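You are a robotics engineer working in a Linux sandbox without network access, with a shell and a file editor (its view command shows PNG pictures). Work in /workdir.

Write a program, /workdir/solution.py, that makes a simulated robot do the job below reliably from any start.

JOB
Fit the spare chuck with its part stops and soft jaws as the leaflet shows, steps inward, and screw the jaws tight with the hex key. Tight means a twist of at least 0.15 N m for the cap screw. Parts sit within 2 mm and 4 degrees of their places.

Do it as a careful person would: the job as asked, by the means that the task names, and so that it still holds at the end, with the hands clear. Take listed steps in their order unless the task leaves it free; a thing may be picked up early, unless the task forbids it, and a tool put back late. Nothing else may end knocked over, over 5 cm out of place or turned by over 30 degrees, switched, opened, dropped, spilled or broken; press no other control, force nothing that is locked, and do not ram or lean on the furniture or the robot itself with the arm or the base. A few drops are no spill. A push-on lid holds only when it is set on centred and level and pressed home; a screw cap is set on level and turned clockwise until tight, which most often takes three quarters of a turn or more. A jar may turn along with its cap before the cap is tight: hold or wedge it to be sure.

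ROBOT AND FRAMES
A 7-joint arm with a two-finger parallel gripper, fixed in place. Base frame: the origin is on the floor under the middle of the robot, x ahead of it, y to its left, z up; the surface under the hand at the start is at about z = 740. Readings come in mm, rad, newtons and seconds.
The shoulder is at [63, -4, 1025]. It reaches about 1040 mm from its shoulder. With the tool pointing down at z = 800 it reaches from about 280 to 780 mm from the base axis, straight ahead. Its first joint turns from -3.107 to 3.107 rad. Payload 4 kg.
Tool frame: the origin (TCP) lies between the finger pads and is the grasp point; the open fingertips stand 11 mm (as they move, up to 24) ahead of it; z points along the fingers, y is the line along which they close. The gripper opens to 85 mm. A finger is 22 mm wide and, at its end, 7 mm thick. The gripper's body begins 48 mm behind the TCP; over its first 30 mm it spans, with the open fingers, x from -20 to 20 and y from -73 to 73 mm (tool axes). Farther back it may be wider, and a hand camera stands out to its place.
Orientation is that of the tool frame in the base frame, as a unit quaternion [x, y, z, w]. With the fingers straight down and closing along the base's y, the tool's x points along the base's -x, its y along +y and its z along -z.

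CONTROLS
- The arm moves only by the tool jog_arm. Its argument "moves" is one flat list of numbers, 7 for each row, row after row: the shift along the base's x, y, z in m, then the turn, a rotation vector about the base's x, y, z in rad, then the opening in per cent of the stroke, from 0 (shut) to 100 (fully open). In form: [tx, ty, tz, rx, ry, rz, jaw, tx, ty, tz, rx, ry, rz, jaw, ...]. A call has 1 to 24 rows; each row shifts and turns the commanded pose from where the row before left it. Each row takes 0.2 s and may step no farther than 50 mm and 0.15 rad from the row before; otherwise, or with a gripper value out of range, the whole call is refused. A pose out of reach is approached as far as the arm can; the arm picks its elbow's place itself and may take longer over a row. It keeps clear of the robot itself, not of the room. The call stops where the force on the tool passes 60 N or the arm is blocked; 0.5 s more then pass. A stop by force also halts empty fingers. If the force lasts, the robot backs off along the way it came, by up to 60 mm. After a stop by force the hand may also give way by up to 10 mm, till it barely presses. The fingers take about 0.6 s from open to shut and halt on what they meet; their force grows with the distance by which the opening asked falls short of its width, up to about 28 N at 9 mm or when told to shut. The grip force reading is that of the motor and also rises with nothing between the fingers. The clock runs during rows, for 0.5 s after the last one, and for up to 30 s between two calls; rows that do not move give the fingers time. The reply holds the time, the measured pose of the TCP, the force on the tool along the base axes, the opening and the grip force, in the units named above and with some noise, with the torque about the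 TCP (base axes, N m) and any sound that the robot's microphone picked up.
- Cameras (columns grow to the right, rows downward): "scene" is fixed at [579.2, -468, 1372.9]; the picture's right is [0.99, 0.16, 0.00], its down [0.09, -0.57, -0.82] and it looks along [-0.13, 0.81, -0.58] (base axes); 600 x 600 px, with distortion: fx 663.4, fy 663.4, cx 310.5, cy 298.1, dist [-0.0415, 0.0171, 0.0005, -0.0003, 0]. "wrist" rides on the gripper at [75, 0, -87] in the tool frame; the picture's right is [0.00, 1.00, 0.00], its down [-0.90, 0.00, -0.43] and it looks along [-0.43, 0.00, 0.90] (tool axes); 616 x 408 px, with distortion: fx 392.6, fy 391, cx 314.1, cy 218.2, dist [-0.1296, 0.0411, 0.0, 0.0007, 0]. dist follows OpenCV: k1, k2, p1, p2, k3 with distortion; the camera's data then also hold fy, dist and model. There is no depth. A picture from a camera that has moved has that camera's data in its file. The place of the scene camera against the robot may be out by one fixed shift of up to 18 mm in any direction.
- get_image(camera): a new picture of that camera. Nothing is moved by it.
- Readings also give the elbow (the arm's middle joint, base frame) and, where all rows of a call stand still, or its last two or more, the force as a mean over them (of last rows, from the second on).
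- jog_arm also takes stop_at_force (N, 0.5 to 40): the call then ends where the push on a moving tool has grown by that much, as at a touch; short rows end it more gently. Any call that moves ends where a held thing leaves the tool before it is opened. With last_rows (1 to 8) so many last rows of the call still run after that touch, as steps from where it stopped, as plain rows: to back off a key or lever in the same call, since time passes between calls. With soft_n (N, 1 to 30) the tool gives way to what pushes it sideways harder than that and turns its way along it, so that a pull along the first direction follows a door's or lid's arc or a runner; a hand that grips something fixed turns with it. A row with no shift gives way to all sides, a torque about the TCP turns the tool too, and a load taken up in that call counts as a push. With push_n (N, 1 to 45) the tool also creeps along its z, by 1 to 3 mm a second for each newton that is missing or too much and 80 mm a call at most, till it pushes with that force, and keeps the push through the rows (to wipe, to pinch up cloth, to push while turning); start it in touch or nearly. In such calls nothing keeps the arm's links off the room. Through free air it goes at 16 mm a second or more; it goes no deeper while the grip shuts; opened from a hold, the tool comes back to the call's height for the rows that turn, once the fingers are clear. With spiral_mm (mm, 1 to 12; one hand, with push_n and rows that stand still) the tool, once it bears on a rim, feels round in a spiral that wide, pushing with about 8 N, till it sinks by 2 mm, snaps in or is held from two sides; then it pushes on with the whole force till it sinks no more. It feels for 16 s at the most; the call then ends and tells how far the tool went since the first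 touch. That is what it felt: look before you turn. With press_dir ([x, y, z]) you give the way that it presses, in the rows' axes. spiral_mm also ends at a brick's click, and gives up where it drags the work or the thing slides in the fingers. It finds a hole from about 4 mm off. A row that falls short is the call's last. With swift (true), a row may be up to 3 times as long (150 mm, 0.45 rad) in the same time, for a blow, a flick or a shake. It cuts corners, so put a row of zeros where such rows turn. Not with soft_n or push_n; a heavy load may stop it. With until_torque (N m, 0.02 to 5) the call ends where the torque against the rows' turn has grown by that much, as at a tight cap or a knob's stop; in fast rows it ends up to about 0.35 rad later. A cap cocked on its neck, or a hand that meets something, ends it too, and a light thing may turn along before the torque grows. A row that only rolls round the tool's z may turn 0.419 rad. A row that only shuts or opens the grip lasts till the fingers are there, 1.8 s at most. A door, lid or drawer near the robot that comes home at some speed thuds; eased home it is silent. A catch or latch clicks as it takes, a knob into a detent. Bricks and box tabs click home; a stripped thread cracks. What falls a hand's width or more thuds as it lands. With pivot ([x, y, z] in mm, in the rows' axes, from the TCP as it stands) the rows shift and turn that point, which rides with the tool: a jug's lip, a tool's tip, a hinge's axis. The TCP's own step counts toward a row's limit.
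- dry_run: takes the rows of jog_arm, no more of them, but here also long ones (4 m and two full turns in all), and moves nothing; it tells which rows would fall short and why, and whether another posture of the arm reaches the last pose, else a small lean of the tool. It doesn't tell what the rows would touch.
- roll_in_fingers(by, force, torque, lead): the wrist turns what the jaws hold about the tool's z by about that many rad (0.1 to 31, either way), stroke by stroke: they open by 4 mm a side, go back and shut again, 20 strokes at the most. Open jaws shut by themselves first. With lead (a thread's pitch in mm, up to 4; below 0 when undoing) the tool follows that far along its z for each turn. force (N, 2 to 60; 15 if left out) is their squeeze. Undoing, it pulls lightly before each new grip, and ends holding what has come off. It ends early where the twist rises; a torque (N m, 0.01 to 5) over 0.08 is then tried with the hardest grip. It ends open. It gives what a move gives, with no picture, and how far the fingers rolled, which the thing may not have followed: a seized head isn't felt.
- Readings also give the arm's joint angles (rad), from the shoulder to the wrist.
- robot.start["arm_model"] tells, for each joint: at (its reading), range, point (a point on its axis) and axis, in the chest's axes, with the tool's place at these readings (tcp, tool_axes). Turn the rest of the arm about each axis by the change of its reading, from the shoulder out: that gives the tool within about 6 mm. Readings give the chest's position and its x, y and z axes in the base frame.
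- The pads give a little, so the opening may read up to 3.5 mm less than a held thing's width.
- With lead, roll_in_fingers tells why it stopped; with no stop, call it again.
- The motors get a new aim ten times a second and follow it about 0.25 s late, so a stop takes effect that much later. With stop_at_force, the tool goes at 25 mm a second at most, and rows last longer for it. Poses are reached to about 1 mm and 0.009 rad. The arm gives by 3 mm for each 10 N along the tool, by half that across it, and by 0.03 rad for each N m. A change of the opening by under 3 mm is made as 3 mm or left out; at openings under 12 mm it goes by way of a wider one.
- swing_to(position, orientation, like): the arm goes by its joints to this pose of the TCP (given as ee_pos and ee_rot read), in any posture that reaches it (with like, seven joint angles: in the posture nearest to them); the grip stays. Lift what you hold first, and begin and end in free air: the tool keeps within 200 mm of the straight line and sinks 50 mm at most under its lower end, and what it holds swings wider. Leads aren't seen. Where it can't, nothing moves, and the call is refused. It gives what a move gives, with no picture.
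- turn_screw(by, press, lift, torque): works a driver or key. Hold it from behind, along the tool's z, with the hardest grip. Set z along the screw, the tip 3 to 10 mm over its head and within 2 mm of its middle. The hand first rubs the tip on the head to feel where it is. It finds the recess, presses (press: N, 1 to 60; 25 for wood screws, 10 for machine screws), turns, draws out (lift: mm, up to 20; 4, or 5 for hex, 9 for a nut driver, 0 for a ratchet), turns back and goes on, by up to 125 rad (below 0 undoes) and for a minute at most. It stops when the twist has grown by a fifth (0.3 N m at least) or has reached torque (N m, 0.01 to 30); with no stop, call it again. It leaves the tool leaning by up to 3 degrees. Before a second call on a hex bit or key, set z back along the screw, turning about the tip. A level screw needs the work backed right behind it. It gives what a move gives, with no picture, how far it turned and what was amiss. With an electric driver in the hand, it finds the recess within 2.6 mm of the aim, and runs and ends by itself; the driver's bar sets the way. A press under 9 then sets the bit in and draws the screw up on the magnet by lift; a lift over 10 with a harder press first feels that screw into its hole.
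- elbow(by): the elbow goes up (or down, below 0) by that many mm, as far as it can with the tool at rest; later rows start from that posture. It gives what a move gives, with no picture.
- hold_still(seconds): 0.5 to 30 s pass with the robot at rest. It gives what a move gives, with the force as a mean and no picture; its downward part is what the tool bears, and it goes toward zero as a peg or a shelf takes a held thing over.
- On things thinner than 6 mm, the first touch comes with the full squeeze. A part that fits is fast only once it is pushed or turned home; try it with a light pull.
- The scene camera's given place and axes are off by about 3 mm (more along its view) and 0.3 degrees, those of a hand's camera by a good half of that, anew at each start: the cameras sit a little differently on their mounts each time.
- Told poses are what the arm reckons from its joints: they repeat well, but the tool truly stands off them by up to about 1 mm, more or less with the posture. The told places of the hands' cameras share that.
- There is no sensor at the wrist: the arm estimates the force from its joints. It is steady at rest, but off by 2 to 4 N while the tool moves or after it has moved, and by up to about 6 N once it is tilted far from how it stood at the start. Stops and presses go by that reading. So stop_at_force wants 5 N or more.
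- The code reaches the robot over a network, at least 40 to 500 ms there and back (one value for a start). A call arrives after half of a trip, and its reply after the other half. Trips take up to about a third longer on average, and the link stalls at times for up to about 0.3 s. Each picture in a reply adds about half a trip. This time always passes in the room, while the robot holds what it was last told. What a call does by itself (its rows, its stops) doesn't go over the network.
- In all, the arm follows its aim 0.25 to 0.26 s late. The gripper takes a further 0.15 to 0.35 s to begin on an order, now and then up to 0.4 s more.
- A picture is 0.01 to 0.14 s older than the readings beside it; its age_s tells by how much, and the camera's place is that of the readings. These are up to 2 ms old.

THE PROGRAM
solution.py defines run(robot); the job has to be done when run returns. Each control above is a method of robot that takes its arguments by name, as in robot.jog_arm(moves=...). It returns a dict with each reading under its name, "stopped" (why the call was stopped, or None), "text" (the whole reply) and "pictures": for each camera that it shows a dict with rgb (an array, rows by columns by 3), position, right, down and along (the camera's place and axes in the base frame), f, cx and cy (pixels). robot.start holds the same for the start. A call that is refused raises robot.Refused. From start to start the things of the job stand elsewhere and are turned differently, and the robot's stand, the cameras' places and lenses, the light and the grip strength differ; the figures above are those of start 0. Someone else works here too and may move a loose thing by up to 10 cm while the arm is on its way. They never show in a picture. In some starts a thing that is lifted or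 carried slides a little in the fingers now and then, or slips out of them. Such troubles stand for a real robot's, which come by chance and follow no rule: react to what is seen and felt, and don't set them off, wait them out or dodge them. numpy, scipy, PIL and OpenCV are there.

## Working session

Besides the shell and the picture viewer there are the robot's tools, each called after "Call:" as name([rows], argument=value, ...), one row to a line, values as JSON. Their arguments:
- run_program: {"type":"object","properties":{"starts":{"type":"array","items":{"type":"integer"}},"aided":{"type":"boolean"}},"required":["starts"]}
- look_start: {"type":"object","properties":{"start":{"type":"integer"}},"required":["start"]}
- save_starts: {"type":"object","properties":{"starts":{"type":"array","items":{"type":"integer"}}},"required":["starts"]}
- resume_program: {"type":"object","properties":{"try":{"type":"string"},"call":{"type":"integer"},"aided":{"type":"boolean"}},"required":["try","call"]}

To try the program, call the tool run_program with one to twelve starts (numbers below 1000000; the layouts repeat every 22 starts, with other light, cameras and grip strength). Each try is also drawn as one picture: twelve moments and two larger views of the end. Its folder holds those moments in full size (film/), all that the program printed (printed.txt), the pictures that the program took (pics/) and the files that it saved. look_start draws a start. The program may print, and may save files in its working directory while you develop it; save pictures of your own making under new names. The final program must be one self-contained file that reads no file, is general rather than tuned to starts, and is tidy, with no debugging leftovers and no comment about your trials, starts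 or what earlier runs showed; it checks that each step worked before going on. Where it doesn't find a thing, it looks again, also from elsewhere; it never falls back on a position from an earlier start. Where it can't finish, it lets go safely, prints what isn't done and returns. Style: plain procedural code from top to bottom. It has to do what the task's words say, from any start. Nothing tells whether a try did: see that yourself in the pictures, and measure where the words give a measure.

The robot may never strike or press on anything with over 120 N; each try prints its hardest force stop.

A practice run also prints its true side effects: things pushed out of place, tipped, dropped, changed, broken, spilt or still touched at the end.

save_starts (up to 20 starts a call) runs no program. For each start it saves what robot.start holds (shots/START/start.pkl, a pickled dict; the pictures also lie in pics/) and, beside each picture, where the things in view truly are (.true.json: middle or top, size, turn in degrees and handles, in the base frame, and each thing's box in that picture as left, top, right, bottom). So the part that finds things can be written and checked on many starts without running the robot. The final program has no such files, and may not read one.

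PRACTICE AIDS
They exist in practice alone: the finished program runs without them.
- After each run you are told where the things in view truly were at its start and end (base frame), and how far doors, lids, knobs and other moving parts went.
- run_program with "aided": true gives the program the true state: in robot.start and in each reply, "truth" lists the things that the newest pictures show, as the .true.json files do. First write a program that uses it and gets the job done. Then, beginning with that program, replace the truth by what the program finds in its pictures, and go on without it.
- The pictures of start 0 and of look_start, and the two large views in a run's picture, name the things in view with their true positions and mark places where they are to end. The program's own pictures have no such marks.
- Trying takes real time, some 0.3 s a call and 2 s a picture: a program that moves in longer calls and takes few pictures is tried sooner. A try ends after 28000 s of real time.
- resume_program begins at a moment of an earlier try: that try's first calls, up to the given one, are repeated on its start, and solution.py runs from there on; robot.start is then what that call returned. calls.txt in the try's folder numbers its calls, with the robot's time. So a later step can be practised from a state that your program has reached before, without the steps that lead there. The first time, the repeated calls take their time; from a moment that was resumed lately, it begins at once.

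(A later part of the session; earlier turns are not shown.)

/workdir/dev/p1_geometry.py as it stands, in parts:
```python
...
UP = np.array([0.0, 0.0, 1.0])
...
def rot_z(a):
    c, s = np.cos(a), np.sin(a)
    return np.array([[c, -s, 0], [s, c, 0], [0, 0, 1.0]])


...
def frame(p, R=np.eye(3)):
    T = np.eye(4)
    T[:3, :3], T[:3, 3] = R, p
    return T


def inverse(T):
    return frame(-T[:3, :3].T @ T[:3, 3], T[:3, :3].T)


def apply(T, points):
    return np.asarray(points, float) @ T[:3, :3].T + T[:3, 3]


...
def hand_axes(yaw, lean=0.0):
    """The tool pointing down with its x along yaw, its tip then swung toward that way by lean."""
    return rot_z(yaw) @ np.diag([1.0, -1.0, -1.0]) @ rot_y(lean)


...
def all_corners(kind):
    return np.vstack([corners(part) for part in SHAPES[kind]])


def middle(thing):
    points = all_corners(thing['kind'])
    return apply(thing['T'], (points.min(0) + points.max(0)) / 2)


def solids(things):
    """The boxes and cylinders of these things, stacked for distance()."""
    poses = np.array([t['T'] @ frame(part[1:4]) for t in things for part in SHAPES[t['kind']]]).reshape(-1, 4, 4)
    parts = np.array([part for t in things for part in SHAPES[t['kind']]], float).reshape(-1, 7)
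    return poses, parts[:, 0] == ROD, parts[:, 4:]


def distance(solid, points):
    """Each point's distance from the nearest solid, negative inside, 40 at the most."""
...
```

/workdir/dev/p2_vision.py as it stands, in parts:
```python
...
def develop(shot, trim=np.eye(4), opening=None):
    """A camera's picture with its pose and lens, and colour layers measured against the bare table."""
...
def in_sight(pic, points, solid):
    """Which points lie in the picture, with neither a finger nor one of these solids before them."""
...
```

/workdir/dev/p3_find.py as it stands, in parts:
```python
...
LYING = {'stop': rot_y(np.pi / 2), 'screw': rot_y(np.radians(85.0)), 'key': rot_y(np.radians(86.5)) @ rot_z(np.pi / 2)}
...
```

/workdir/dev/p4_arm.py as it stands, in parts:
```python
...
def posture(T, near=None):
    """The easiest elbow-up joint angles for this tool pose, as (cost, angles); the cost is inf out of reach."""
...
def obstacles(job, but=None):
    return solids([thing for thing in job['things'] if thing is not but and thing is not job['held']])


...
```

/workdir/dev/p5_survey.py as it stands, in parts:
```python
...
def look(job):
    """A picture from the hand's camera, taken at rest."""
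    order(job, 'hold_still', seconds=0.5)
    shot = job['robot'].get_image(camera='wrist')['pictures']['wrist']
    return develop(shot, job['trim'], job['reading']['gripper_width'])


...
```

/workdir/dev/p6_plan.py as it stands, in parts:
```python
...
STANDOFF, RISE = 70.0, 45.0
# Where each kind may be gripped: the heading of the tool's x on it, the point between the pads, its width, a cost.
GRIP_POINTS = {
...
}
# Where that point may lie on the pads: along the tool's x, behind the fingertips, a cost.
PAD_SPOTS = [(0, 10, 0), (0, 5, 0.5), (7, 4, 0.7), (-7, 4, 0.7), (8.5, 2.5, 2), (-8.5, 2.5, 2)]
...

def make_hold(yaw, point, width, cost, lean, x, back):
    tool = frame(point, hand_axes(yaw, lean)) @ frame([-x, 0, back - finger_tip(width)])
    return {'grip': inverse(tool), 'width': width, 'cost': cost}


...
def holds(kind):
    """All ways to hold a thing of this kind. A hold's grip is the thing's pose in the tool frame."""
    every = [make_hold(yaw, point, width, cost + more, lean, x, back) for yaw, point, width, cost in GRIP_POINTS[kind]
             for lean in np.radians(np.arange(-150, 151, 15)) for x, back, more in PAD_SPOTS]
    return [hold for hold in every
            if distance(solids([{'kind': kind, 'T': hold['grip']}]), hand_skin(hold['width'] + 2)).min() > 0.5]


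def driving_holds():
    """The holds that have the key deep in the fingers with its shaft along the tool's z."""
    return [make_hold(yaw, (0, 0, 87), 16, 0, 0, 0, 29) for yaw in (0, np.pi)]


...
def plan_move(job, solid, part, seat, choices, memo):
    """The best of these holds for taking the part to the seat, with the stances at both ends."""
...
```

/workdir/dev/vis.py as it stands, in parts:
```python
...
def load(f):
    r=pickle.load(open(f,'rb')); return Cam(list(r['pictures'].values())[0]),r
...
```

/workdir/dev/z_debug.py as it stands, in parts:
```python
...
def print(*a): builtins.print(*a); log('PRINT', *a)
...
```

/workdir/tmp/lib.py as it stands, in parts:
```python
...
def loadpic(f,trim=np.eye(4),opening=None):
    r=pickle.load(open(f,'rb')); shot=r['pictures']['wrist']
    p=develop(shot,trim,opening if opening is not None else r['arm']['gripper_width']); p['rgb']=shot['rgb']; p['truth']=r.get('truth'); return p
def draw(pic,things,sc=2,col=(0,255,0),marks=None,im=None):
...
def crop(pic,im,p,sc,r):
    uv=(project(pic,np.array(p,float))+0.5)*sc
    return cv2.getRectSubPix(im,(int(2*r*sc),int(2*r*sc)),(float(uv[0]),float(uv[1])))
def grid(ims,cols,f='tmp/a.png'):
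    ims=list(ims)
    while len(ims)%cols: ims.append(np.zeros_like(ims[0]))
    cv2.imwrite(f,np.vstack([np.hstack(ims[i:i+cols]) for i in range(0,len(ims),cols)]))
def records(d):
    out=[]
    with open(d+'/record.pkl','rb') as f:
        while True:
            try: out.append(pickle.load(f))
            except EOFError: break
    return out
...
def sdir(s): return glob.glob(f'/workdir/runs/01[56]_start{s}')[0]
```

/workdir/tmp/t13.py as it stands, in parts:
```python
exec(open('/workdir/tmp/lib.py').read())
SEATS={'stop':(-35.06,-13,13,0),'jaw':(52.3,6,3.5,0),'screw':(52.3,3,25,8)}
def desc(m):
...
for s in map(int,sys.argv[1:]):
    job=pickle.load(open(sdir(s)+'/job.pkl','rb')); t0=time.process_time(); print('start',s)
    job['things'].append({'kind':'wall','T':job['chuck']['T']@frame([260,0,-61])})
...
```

```bash
cd /workdir && sed -i "s/'screw':(52.3,3,25,8)/'screw':(52.3,3,20,14)/" tmp/t13.py && export OMP_NUM_THREADS=1 OPENBLAS_NUM_THREADS=1; (python tmp/t13.py 0 1 2 3 4 5 6 7 8 9 10 > tmp/o1.txt 2>&1 &  python tmp/t13.py 11 12 13 14 15 16 17 18 19 20 21 > tmp/o2.txt 2>&1; wait); cat tmp/o1.txt tmp/o2.txt | grep -v -E "(stop|jaw|screw) .*cost ([01]\.|2\.).*chuck" | cut -c1-140
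```

```text
start 0
   screw r701 cost 3.2 w13 hc0.7 | take c2.1 lean 55 open 27 span 405 | put c0.4 lean 30 open 27 span 455 -> chuck
   screw r532 cost 3.5 w13 hc0.5 | take c0.0 lean 5 open 27 span 526 | put c3.0 lean 90 open 27 span 664 -> chuck
   screw r468 cost 7.4 w7.4 hc5 | take c0.0 lean 5 open 21.4 span 463 | put c0.0 lean 5 open 21.4 span 630 -> table
   key   r770 cost 1.5 w16 hc0 | take c0.7 lean 29 open 30 span 691 | put c0.6 lean 33 open 30 span 476 -> screw block
   key   r629 cost 0.3 w16 hc0 | take c0.3 lean 7 open 30 span 592 | put c0.3 lean 7 open 30 span 592 -> hand
   cpu 18.0
start 1
   screw r521 cost 3.5 w13 hc0.5 | take c0.0 lean 5 open 27 span 528 | put c3.0 lean 90 open 27 span 440 -> chuck
   screw r610 cost 3.7 w13 hc0.5 | take c0.0 lean 5 open 27 span 602 | put c3.2 lean 90 open 27 span 682 -> chuck
   key   r926 cost 4.2 w16 hc0 | take c1.5 lean 59 open 30 span 684 | put c1.7 lean 63 open 30 span 464 -> screw block
   key   r748 cost 1.0 w16 hc0 | take c1.0 lean 7 open 30 span 710 | put c1.0 lean 7 open 30 span 710 -> hand
   cpu 7.3
start 2
   screw r721 cost 3.3 w13 hc0.7 | take c1.1 lean 40 open 27 span 477 | put c1.5 lean 45 open 27 span 653 -> chuck
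   screw r618 cost 3.9 w13 hc0.7 | take c0.2 lean 5 open 27 span 616 | put c3.0 lean 90 open 27 span 473 -> chuck
   key   r700 cost 1.0 w16 hc0 | take c1.0 lean 1 open 30 span 704 | put c1.0 lean 1 open 30 span 704 -> hand
   cpu 8.3
start 3
   screw r416 cost 3.7 w13 hc0.7 | take c0.0 lean 5 open 27 span 403 | put c3.0 lean 90 open 27 span 589 -> chuck
   screw r519 cost 4.3 w13 hc2 | take c0.0 lean 10 open 27 span 625 | put c2.2 lean 75 open 27 span 617 -> chuck
   screw r521 cost 5.5 w13 hc0.7 | take c1.8 lean 25 open 27 span 376 | put c3.1 lean 60 open 27 span 440 -> chuck
   key   r644 cost 0.1 w16 hc0 | take c0.1 lean 2 open 30 span 656 | put c0.1 lean 2 open 30 span 656 -> hand
   cpu 8.1
start 4
   screw r540 cost 3.8 w13 hc0.5 | take c0.3 lean 5 open 21 span 552 | put c3.0 lean 90 open 27 span 634 -> chuck
   screw r545 cost 3.7 w13 hc0.7 | take c0.6 lean 5 open 21 span 545 | put c0.0 lean 5 open 27 span 563 -> table
  FAIL no way to grip the screw
   key   r684 cost 0.6 w16 hc0 | take c0.6 lean 2 open 30 span 695 | put c0.6 lean 2 open 30 span 695 -> hand
   cpu 19.4
start 5
   screw r373 cost 3.2 w13 hc0.7 | take c1.0 lean 40 open 27 span 522 | put c1.5 lean 45 open 27 span 634 -> chuck
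   screw r536 cost 3.7 w13 hc0.7 | take c0.0 lean 5 open 27 span 550 | put c3.0 lean 90 open 27 span 421 -> chuck
   key   r643 cost 0.1 w16 hc0 | take c0.1 lean 1 open 30 span 657 | put c0.1 lean 1 open 30 span 657 -> hand
   cpu 6.4
start 6
   screw r422 cost 3.2 w13 hc0.7 | take c1.0 lean 40 open 27 span 532 | put c1.5 lean 45 open 27 span 637 -> chuck
   screw r647 cost 3.7 w13 hc0.7 | take c0.0 lean 5 open 27 span 665 | put c3.0 lean 90 open 27 span 630 -> chuck
   screw r470 cost 5.6 w13 hc0.5 | take c1.3 lean 5 open 21 span 473 | put c3.8 lean 90 open 27 span 395 -> chuck
   key   r802 cost 1.5 w16 hc0 | take c0.6 lean 31 open 30 span 679 | put c0.6 lean 33 open 30 span 446 -> screw block
   key   r591 cost 0.3 w16 hc0 | take c0.3 lean 7 open 30 span 555 | put c0.3 lean 7 open 30 span 555 -> hand
   cpu 8.2
start 7
   screw r516 cost 3.5 w13 hc0.5 | take c0.0 lean 5 open 27 span 518 | put c3.0 lean 90 open 27 span 397 -> chuck
   screw r474 cost 4.0 w13 hc0.5 | take c0.0 lean 5 open 27 span 473 | put c3.5 lean 90 open 27 span 623 -> chuck
   screw r421 cost 5.5 w13 hc0.7 | take c1.8 lean 25 open 21 span 514 | put c3.1 lean 60 open 27 span 544 -> chuck
   key   r678 cost 0.1 w16 hc0 | take c0.1 lean 2 open 30 span 679 | put c0.1 lean 2 open 30 span 679 -> hand
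   cpu 8.8
start 8
   screw r483 cost 3.7 w13 hc0.7 | take c0.0 lean 5 open 27 span 498 | put c3.0 lean 90 open 27 span 418 -> chuck
   screw r542 cost 4.1 w13 hc0.7 | take c0.0 lean 5 open 27 span 561 | put c3.4 lean 90 open 27 span 606 -> chuck
  FAIL no way to grip the screw
   key   r650 cost 0.0 w16 hc0 | take c0.0 lean 1 open 30 span 656 | put c0.0 lean 1 open 30 span 656 -> hand
   cpu 10.7
start 9
  FAIL no way to grip the jaw
   screw r420 cost 4.2 w13 hc0.7 | take c0.5 lean 5 open 27 span 440 | put c3.0 lean 90 open 27 span 465 -> chuck
   screw r452 cost 7.6 w7.4 hc3.7 | take c1.7 lean 10 open 21.4 span 465 | put c2.2 lean 75 open 21.4 span 459 -> chuck
   key   r546 cost 0.0 w16 hc0 | take c0.0 lean 0 open 30 span 559 | put c0.0 lean 0 open 30 span 559 -> hand
   cpu 15.0
start 10
   stop  r562 cost 4.5 w16 hc0.5 | take c0.1 lean 15 open 30 span 621 | put c3.9 lean 75 open 30 span 396 -> chuck
   jaw   r805 cost 3.5 w56 hc2.0 | take c0.4 lean 30 open 70 span 671 | put c1.1 lean 30 open 70 span 624 -> chuck
   jaw   r810 cost 3.7 w56 hc2.0 | take c0.4 lean 30 open 70 span 665 | put c1.3 lean 30 open 70 span 422 -> chuck
   screw r412 cost 4.0 w13 hc0.7 | take c0.0 lean 5 open 27 span 429 | put c3.2 lean 90 open 27 span 450 -> chuck
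   screw r623 cost 4.6 w13 hc2 | take c0.1 lean 10 open 27 span 619 | put c2.5 lean 75 open 27 span 626 -> chuck
   screw r513 cost 8.9 w7.4 hc6 | take c0.5 lean 5 open 21.4 span 534 | put c0.0 lean 5 open 21.4 span 629 -> table
   key   r582 cost 0.0 w16 hc0 | take c0.0 lean 1 open 30 span 591 | put c0.0 lean 1 open 30 span 591 -> hand
   cpu 18.1
start 11
   screw r545 cost 3.5 w13 hc0.5 | take c0.0 lean 5 open 27 span 550 | put c3.0 lean 90 open 27 span 462 -> chuck
   screw r513 cost 4.3 w13 hc0.7 | take c0.6 lean 5 open 27 span 499 | put c3.0 lean 90 open 27 span 447 -> chuck
   key   r689 cost 0.7 w16 hc0 | take c0.7 lean 0 open 30 span 696 | put c0.7 lean 0 open 30 span 696 -> hand
   cpu 8.3
start 12
   screw r550 cost 3.8 w13 hc0.7 | take c0.1 lean 5 open 27 span 548 | put c3.0 lean 90 open 27 span 520 -> chuck
   screw r449 cost 7.4 w7.4 hc3.7 | take c1.2 lean 10 open 15.4 span 497 | put c0.0 lean 10 open 21.4 span 612 -> table
   key   r669 cost 0.0 w16 hc0 | take c0.0 lean 1 open 30 span 674 | put c0.0 lean 1 open 30 span 674 -> hand
   cpu 17.1
start 13
   jaw   r803 cost 3.7 w56 hc2.0 | take c1.3 lean 15 open 70 span 721 | put c0.4 lean 15 open 70 span 659 -> chuck
   screw r654 cost 3.0 w13 hc0.7 | take c0.8 lean 40 open 27 span 419 | put c1.5 lean 45 open 27 span 610 -> chuck
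   key   r694 cost 1.1 w16 hc0 | take c1.1 lean 1 open 30 span 705 | put c1.1 lean 1 open 30 span 705 -> hand
   cpu 7.4
start 14
   screw r491 cost 3.9 w13 hc0.7 | take c0.0 lean 5 open 27 span 478 | put c3.2 lean 90 open 27 span 670 -> chuck
   screw r602 cost 4.0 w13 hc0.7 | take c0.3 lean 5 open 21 span 609 | put c3.0 lean 90 open 27 span 630 -> chuck
   screw r585 cost 5.6 w13 hc0.7 | take c1.9 lean 5 open 21 span 587 | put c3.0 lean 90 open 27 span 630 -> chuck
   key   r678 cost 0.3 w16 hc0 | take c0.3 lean 1 open 30 span 688 | put c0.3 lean 1 open 30 span 688 -> hand
   cpu 8.6
start 15
   screw r578 cost 3.5 w13 hc0.5 | take c0.0 lean 5 open 27 span 577 | put c3.0 lean 90 open 27 span 418 -> chuck
   screw r617 cost 3.6 w13 hc0.5 | take c0.1 lean 5 open 27 span 622 | put c3.0 lean 90 open 27 span 421 -> chuck
  FAIL no way to grip the screw
   key   r767 cost 1.6 w16 hc0 | take c0.9 lean 31 open 30 span 696 | put c0.5 lean 33 open 30 span 549 -> screw block
   key   r715 cost 0.2 w16 hc0 | take c0.2 lean 7 open 30 span 677 | put c0.2 lean 7 open 30 span 677 -> hand
   cpu 10.2
start 16
   screw r628 cost 3.7 w13 hc0.7 | take c0.0 lean 5 open 27 span 623 | put c3.0 lean 90 open 27 span 630 -> chuck
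   screw r579 cost 3.7 w13 hc0.7 | take c0.0 lean 5 open 27 span 593 | put c3.0 lean 90 open 27 span 630 -> chuck
   screw r476 cost 3.9 w13 hc0.7 | take c0.0 lean 5 open 27 span 465 | put c3.2 lean 90 open 27 span 670 -> chuck
   key   r727 cost 1.1 w70 hc0.5 | take c0.2 lean 16 open 84 span 650 | put c0.4 lean 15 open 84 span 588 -> screw block
   key   r591 cost 0.0 w16 hc0 | take c0.0 lean 7 open 30 span 555 | put c0.0 lean 7 open 30 span 555 -> hand
   cpu 8.0
start 17
   screw r632 cost 3.9 w13 hc0.7 | take c0.0 lean 5 open 27 span 618 | put c3.2 lean 90 open 27 span 665 -> chuck
   screw r665 cost 4.0 w13 hc0.7 | take c0.0 lean 5 open 27 span 670 | put c3.2 lean 90 open 27 span 394 -> chuck
  FAIL no way to grip the screw
   key   r692 cost 0.8 w16 hc0 | take c0.8 lean 2 open 30 span 698 | put c0.8 lean 2 open 30 span 698 -> hand
   cpu 9.2
start 18
   screw r606 cost 3.1 w13 hc0.7 | take c0.8 lean 40 open 27 span 406 | put c1.5 lean 45 open 27 span 645 -> chuck
   screw r645 cost 3.5 w13 hc0.5 | take c0.0 lean 5 open 27 span 656 | put c3.0 lean 90 open 27 span 429 -> chuck
   screw r485 cost 3.7 w13 hc0.7 | take c0.0 lean 5 open 27 span 471 | put c3.0 lean 90 open 27 span 571 -> chuck
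   key   r664 cost 0.0 w16 hc0 | take c0.0 lean 1 open 30 span 669 | put c0.0 lean 1 open 30 span 669 -> hand
   cpu 7.3
start 19
   jaw   r793 cost 3.3 w56 hc2.0 | take c1.0 lean 15 open 70 span 714 | put c0.3 lean 15 open 70 span 662 -> chuck
   screw r464 cost 3.3 w13 hc0.7 | take c1.1 lean 40 open 27 span 362 | put c1.5 lean 45 open 27 span 638 -> chuck
   screw r627 cost 3.5 w13 hc0.5 | take c0.0 lean 5 open 27 span 635 | put c3.0 lean 90 open 27 span 399 -> chuck
   key   r655 cost 0.0 w16 hc0 | take c0.0 lean 1 open 30 span 663 | put c0.0 lean 1 open 30 span 663 -> hand
   cpu 5.4
start 20
   jaw   r815 cost 3.7 w56 hc2.0 | take c0.4 lean 30 open 70 span 659 | put c1.3 lean 30 open 70 span 455 -> chuck
   screw r426 cost 3.0 w13 hc0.7 | take c1.8 lean 55 open 27 span 559 | put c0.4 lean 30 open 27 span 480 -> chuck
   screw r571 cost 3.7 w13 hc0.7 | take c1.5 lean 40 open 27 span 371 | put c1.5 lean 45 open 27 span 610 -> chuck
   key   r648 cost 0.0 w16 hc0 | take c0.0 lean 1 open 30 span 652 | put c0.0 lean 1 open 30 span 652 -> hand
   cpu 6.4
start 21
   screw r444 cost 3.6 w13 hc0.7 | take c1.4 lean 40 open 27 span 346 | put c1.5 lean 45 open 27 span 456 -> chuck
   screw r671 cost 3.7 w13 hc0.7 | take c0.0 lean 5 open 27 span 682 | put c3.0 lean 90 open 27 span 421 -> chuck
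   screw r513 cost 4.0 w13 hc0.7 | take c0.3 lean 5 open 27 span 500 | put c3.0 lean 90 open 27 span 441 -> chuck
   key   r740 cost 1.2 w70 hc0.5 | take c0.2 lean 16 open 84 span 661 | put c0.4 lean 15 open 84 span 570 -> screw block
   key   r567 cost 0.1 w16 hc0 | take c0.1 lean 7 open 30 span 532 | put c0.1 lean 7 open 30 span 532 -> hand
   cpu 8.3
```

```bash
cd /workdir && cat > tmp/t16.py <<'E'
exec(open('/workdir/tmp/lib.py').read())
ims=[]
for s in range(22):
    job=pickle.load(open(sdir(s)+'/job.pkl','rb')); C=job['chuck']['T']
    solid=solids(job['things'][:4])
    for t in job['things']:
        if t['kind'] in('screw','stop','jaw'):
            d=distance(solid,apply(t['T'],all_corners(t['kind']))).min()
            if d<14:
                m=plan_move(job,obstacles(job,t),t,None,holds(t['kind']),{})
                print(s,t['kind'],round(d,1),apply(inverse(C),apply(t['T'],[[0,0,0],[0,0,39]])).ravel(),m['cost'])
                if m['cost']>3:
                    best=None
                    for n,k,r in records(sdir(s)):
                        if n=='get_image':
                            p=develop(r['pictures']['wrist'],job['trim'],85); p['rgb']=r['pictures']['wrist']['rgb']
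                            if in_sight(p,middle(t)[None]+5*UP,solid)[0]:
                                dd=np.linalg.norm(p['pose'][:3,3]-middle(t))
                                if best is None or dd<best[0]: best=(dd,p)
                    p=best[1]; im=crop(p,draw(p,[],3),middle(t),3,80); cv2.putText(im,str(s),(5,25),0,1,(255,255,255),2); ims.append(im)
grid(ims,4)
E
OMP_NUM_THREADS=1 python tmp/t16.py
```

```text
0 screw 8.5 [-130.08   -8.94  -57.31 -100.72   16.51  -53.92] 8.040379120626726
2 screw 2.9 [ 23.27 -91.61 -61.    23.27 -91.61 -22.  ] 0.7000000000625712
4 screw 13.9 [ -33.26 -141.7   -57.31  -45.17 -104.71  -53.92] 1.3033093401982934
8 screw 8.9 [ -92.46   94.43  -57.31 -108.66   59.12  -53.92] inf
8 stop -0.0 [ 86.85  68.09 -49.    86.85  68.09 -10.  ] 8.447153999587267e-11
9 screw -0.3 [-45.38 130.59 -57.31 -19.19 101.89 -53.92] 4.735135988098315
10 screw 6.2 [ -54.35 -126.04  -57.31  -81.88  -98.62  -53.92] 4.552131776021915
12 stop 11.6 [-104.6    37.58  -61.   -104.6    37.58  -22.  ] 1.002249102462976e-10
12 screw 9.5 [-121.53  -63.82  -57.31 -102.12  -30.16  -53.92] 4.928376916637366
13 stop -3.0 [ 20.14  86.92 -52.    20.14  86.92 -13.  ] 1.0766343050505278
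15 screw 5.1 [ -93.68   10.98  -57.31 -103.19  -26.69  -53.92] inf
17 stop -0.0 [ 43.61 -84.06 -49.    43.61 -84.06 -10.  ] 0.7000000000048886
17 screw 3.8 [ -89.87  -90.56  -57.31  -57.   -111.28  -53.92] 4.143284464615212
21 screw 4.9 [ -88.54  -90.01  -57.31 -124.84 -103.84  -53.92] 0.5114159057320898
```

View /workdir/tmp/a.png

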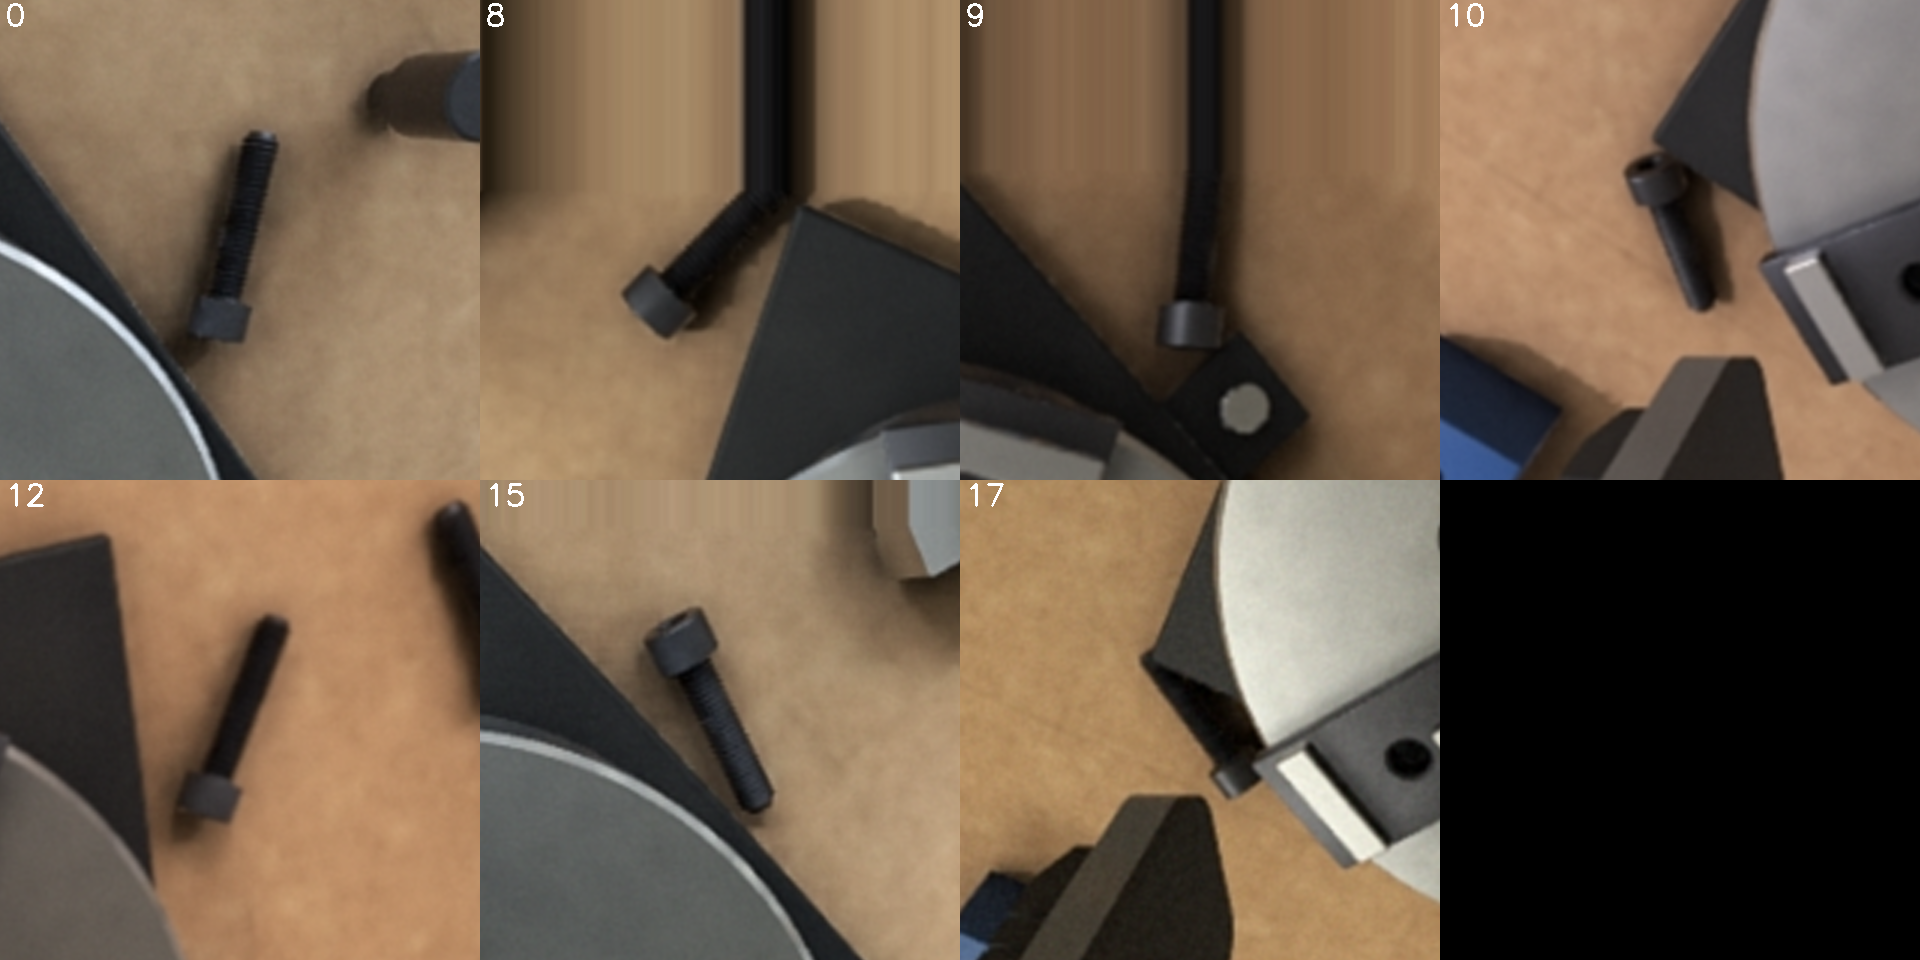

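```bash
cd /workdir && python - <<'E'
p='/workdir/dev/p6_plan.py'; s=open(p).read()
old=s[s.index("# Where each kind may be gripped"):s.index("# Where that point may lie")]
new='''# Where each kind may be gripped: the point between the pads, its width there, a cost, and the headings of the tool's x.
ACROSS, BY_ENDS = [rot_z(0), rot_z(np.pi)], [rot_z(np.pi / 2), rot_z(-np.pi / 2)]
GRIP_POINTS = {
    'stop': [((0, 0, 31), 16, 0, ACROSS[:1]), ((0, 0, 20.5), 41, 4, [LYING['stop'].T @ R for R in BY_ENDS])],
    'screw': [((0, 0, 39), 13, 0, ACROSS[:1]), ((0, 0, 22), 7.4, 3.5, ACROSS[:1]),
              ((0, 0, 21.7), 44, 3, [LYING['screw'].T @ R for R in BY_ENDS])],
    'jaw': [((2, 0, 19), 26, 0, ACROSS), ((0, 0, 14), 56, 1.5, BY_ENDS)],
    'key': [((0, 0, 87), 16, 0, ACROSS), ((0, 0, 87), 70, 0.8, BY_ENDS)],
}
'''
s=s.replace(old,new)
s=s.replace('''def make_hold(yaw, point, width, cost, lean, x, back):
    tool = frame(point, hand_axes(yaw, lean))''','''def make_hold(point, width, cost, turn, lean, x, back):
    tool = frame(point, turn @ hand_axes(0, lean))''')
s=s.replace('''    every = [make_hold(yaw, point, width, cost + more, lean, x, back) for yaw, point, width, cost in GRIP_POINTS[kind]
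             for lean in''','''    every = [make_hold(point, width, cost + more, turn, lean, x, back) for point, width, cost, turns in GRIP_POINTS[kind]
             for turn in turns for lean in''')
s=s.replace("[make_hold(yaw, (0, 0, 87), 16, 0, 0, 0, 29) for yaw in (0, np.pi)]","[make_hold((0, 0, 87), 16, 0, turn, 0, 0, 29) for turn in ACROSS]")
open(p,'w').write(s)
E
cat > tmp/t14.py <<'E'
exec(open('/workdir/tmp/lib.py').read())
job=pickle.load(open(sdir(9)+'/job.pkl','rb'))
for t in job['things']:
    if t['kind']=='jaw':
        m=plan_move(job,obstacles(job,t),t,None,holds(t['kind']),{}); print(t['T'][:3,3],m['cost'])
        print([posture(frame(t['T'][:3,3]+20*UP,hand_axes(a))) for a in (0,1.5)])
print(job['things'][4])
E
export OMP_NUM_THREADS=1 OPENBLAS_NUM_THREADS=1; python tmp/t14.py; (python tmp/t13.py 0 4 8 9 > tmp/o1.txt 2>&1 &  python tmp/t13.py 10 12 15 17 > tmp/o2.txt 2>&1; wait); cat tmp/o1.txt tmp/o2.txt | grep -v -E "(stop|jaw|screw) .*cost [0-3]\..*chuck|key" | cut -c1-140
```

```text
[372.1  500.24 740.05] 1.3695160460856992
[(0.0, array([ 1.01,  0.96, -0.  ,  1.29,  0.  ,  0.89, -1.01])), (0.0, array([ 1.01,  0.96, -0.  ,  1.29,  0.  ,  0.89,  0.49]))]
[303.41 182.53 740.05] 0.4019237887931568
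[(np.float64(1.7334604941780727), array([ 0.32,  0.63, -0.43,  2.33,  0.83,  0.34, -1.48])), (np.float64(1.7334604941780727), array([ 0.32,  0.63, -0.43,  2.33,  0.83,  0.34,  0.02]))]
[698.89 401.22 740.05] 0.10222252116672641
[(inf, None), (inf, None)]
{'kind': 'leaflet', 'T': array([[  0.87,  -0.03,   0.5 , 699.96],
       [  0.03,   1.  ,   0.02,  57.44],
       [ -0.5 ,   0.  ,   0.87, 740.05],
       [  0.  ,   0.  ,   0.  ,   1.  ]]), 'score': np.float32(0.9398151)}
start 0
   screw r468 cost 7.9 w7.4 hc5.5 | take c0.0 lean 5 open 21.4 span 463 | put c0.0 lean 5 open 21.4 span 630 -> table
   cpu 19.3
start 4
   screw r545 cost 3.7 w13 hc0.7 | take c0.6 lean 5 open 21 span 545 | put c0.0 lean 5 open 27 span 563 -> table
   screw r580 cost 5.9 w44 hc3.5 | take c0.0 lean 0 open 58 span 568 | put c0.0 lean 0 open 58 span 561 -> table
   cpu 23.1
start 8
   screw r542 cost 4.1 w13 hc0.7 | take c0.0 lean 5 open 27 span 561 | put c3.4 lean 90 open 27 span 606 -> chuck
   screw r434 cost 8.0 w44 hc3.7 | take c1.3 lean 1 open 58 span 423 | put c0.1 lean 1 open 58 span 597 -> table
   cpu 20.8
start 9
  FAIL no way to grip the jaw
   screw r420 cost 4.2 w13 hc0.7 | take c0.5 lean 5 open 27 span 440 | put c3.0 lean 90 open 27 span 465 -> chuck
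   screw r452 cost 8.1 w7.4 hc4.2 | take c1.7 lean 10 open 21.4 span 465 | put c2.2 lean 75 open 21.4 span 459 -> chuck
   cpu 15.3
start 10
   stop  r562 cost 4.5 w16 hc0.5 | take c0.1 lean 15 open 30 span 621 | put c3.9 lean 75 open 30 span 396 -> chuck
   screw r412 cost 4.0 w13 hc0.7 | take c0.0 lean 5 open 27 span 429 | put c3.2 lean 90 open 27 span 450 -> chuck
   screw r623 cost 4.6 w13 hc2 | take c0.1 lean 10 open 27 span 619 | put c2.5 lean 75 open 27 span 626 -> chuck
   screw r513 cost 9.2 w44 hc5 | take c1.6 lean 3 open 58 span 504 | put c0.2 lean 3 open 58 span 609 -> table
   cpu 21.6
start 12
   screw r449 cost 7.9 w7.4 hc4.2 | take c1.2 lean 10 open 15.4 span 497 | put c0.0 lean 10 open 21.4 span 612 -> table
   cpu 19.6
start 15
   screw r564 cost 8.8 w44 hc3.7 | take c2.0 lean 1 open 58 span 563 | put c0.1 lean 1 open 58 span 471 -> table
   cpu 19.9
start 17
   screw r665 cost 4.0 w13 hc0.7 | take c0.0 lean 5 open 27 span 670 | put c3.2 lean 90 open 27 span 394 -> chuck
   screw r480 cost 8.2 w44 hc3.7 | take c2.1 lean 0 open 58 span 498 | put c0.0 lean 0 open 58 span 555 -> table
   cpu 19.1
```

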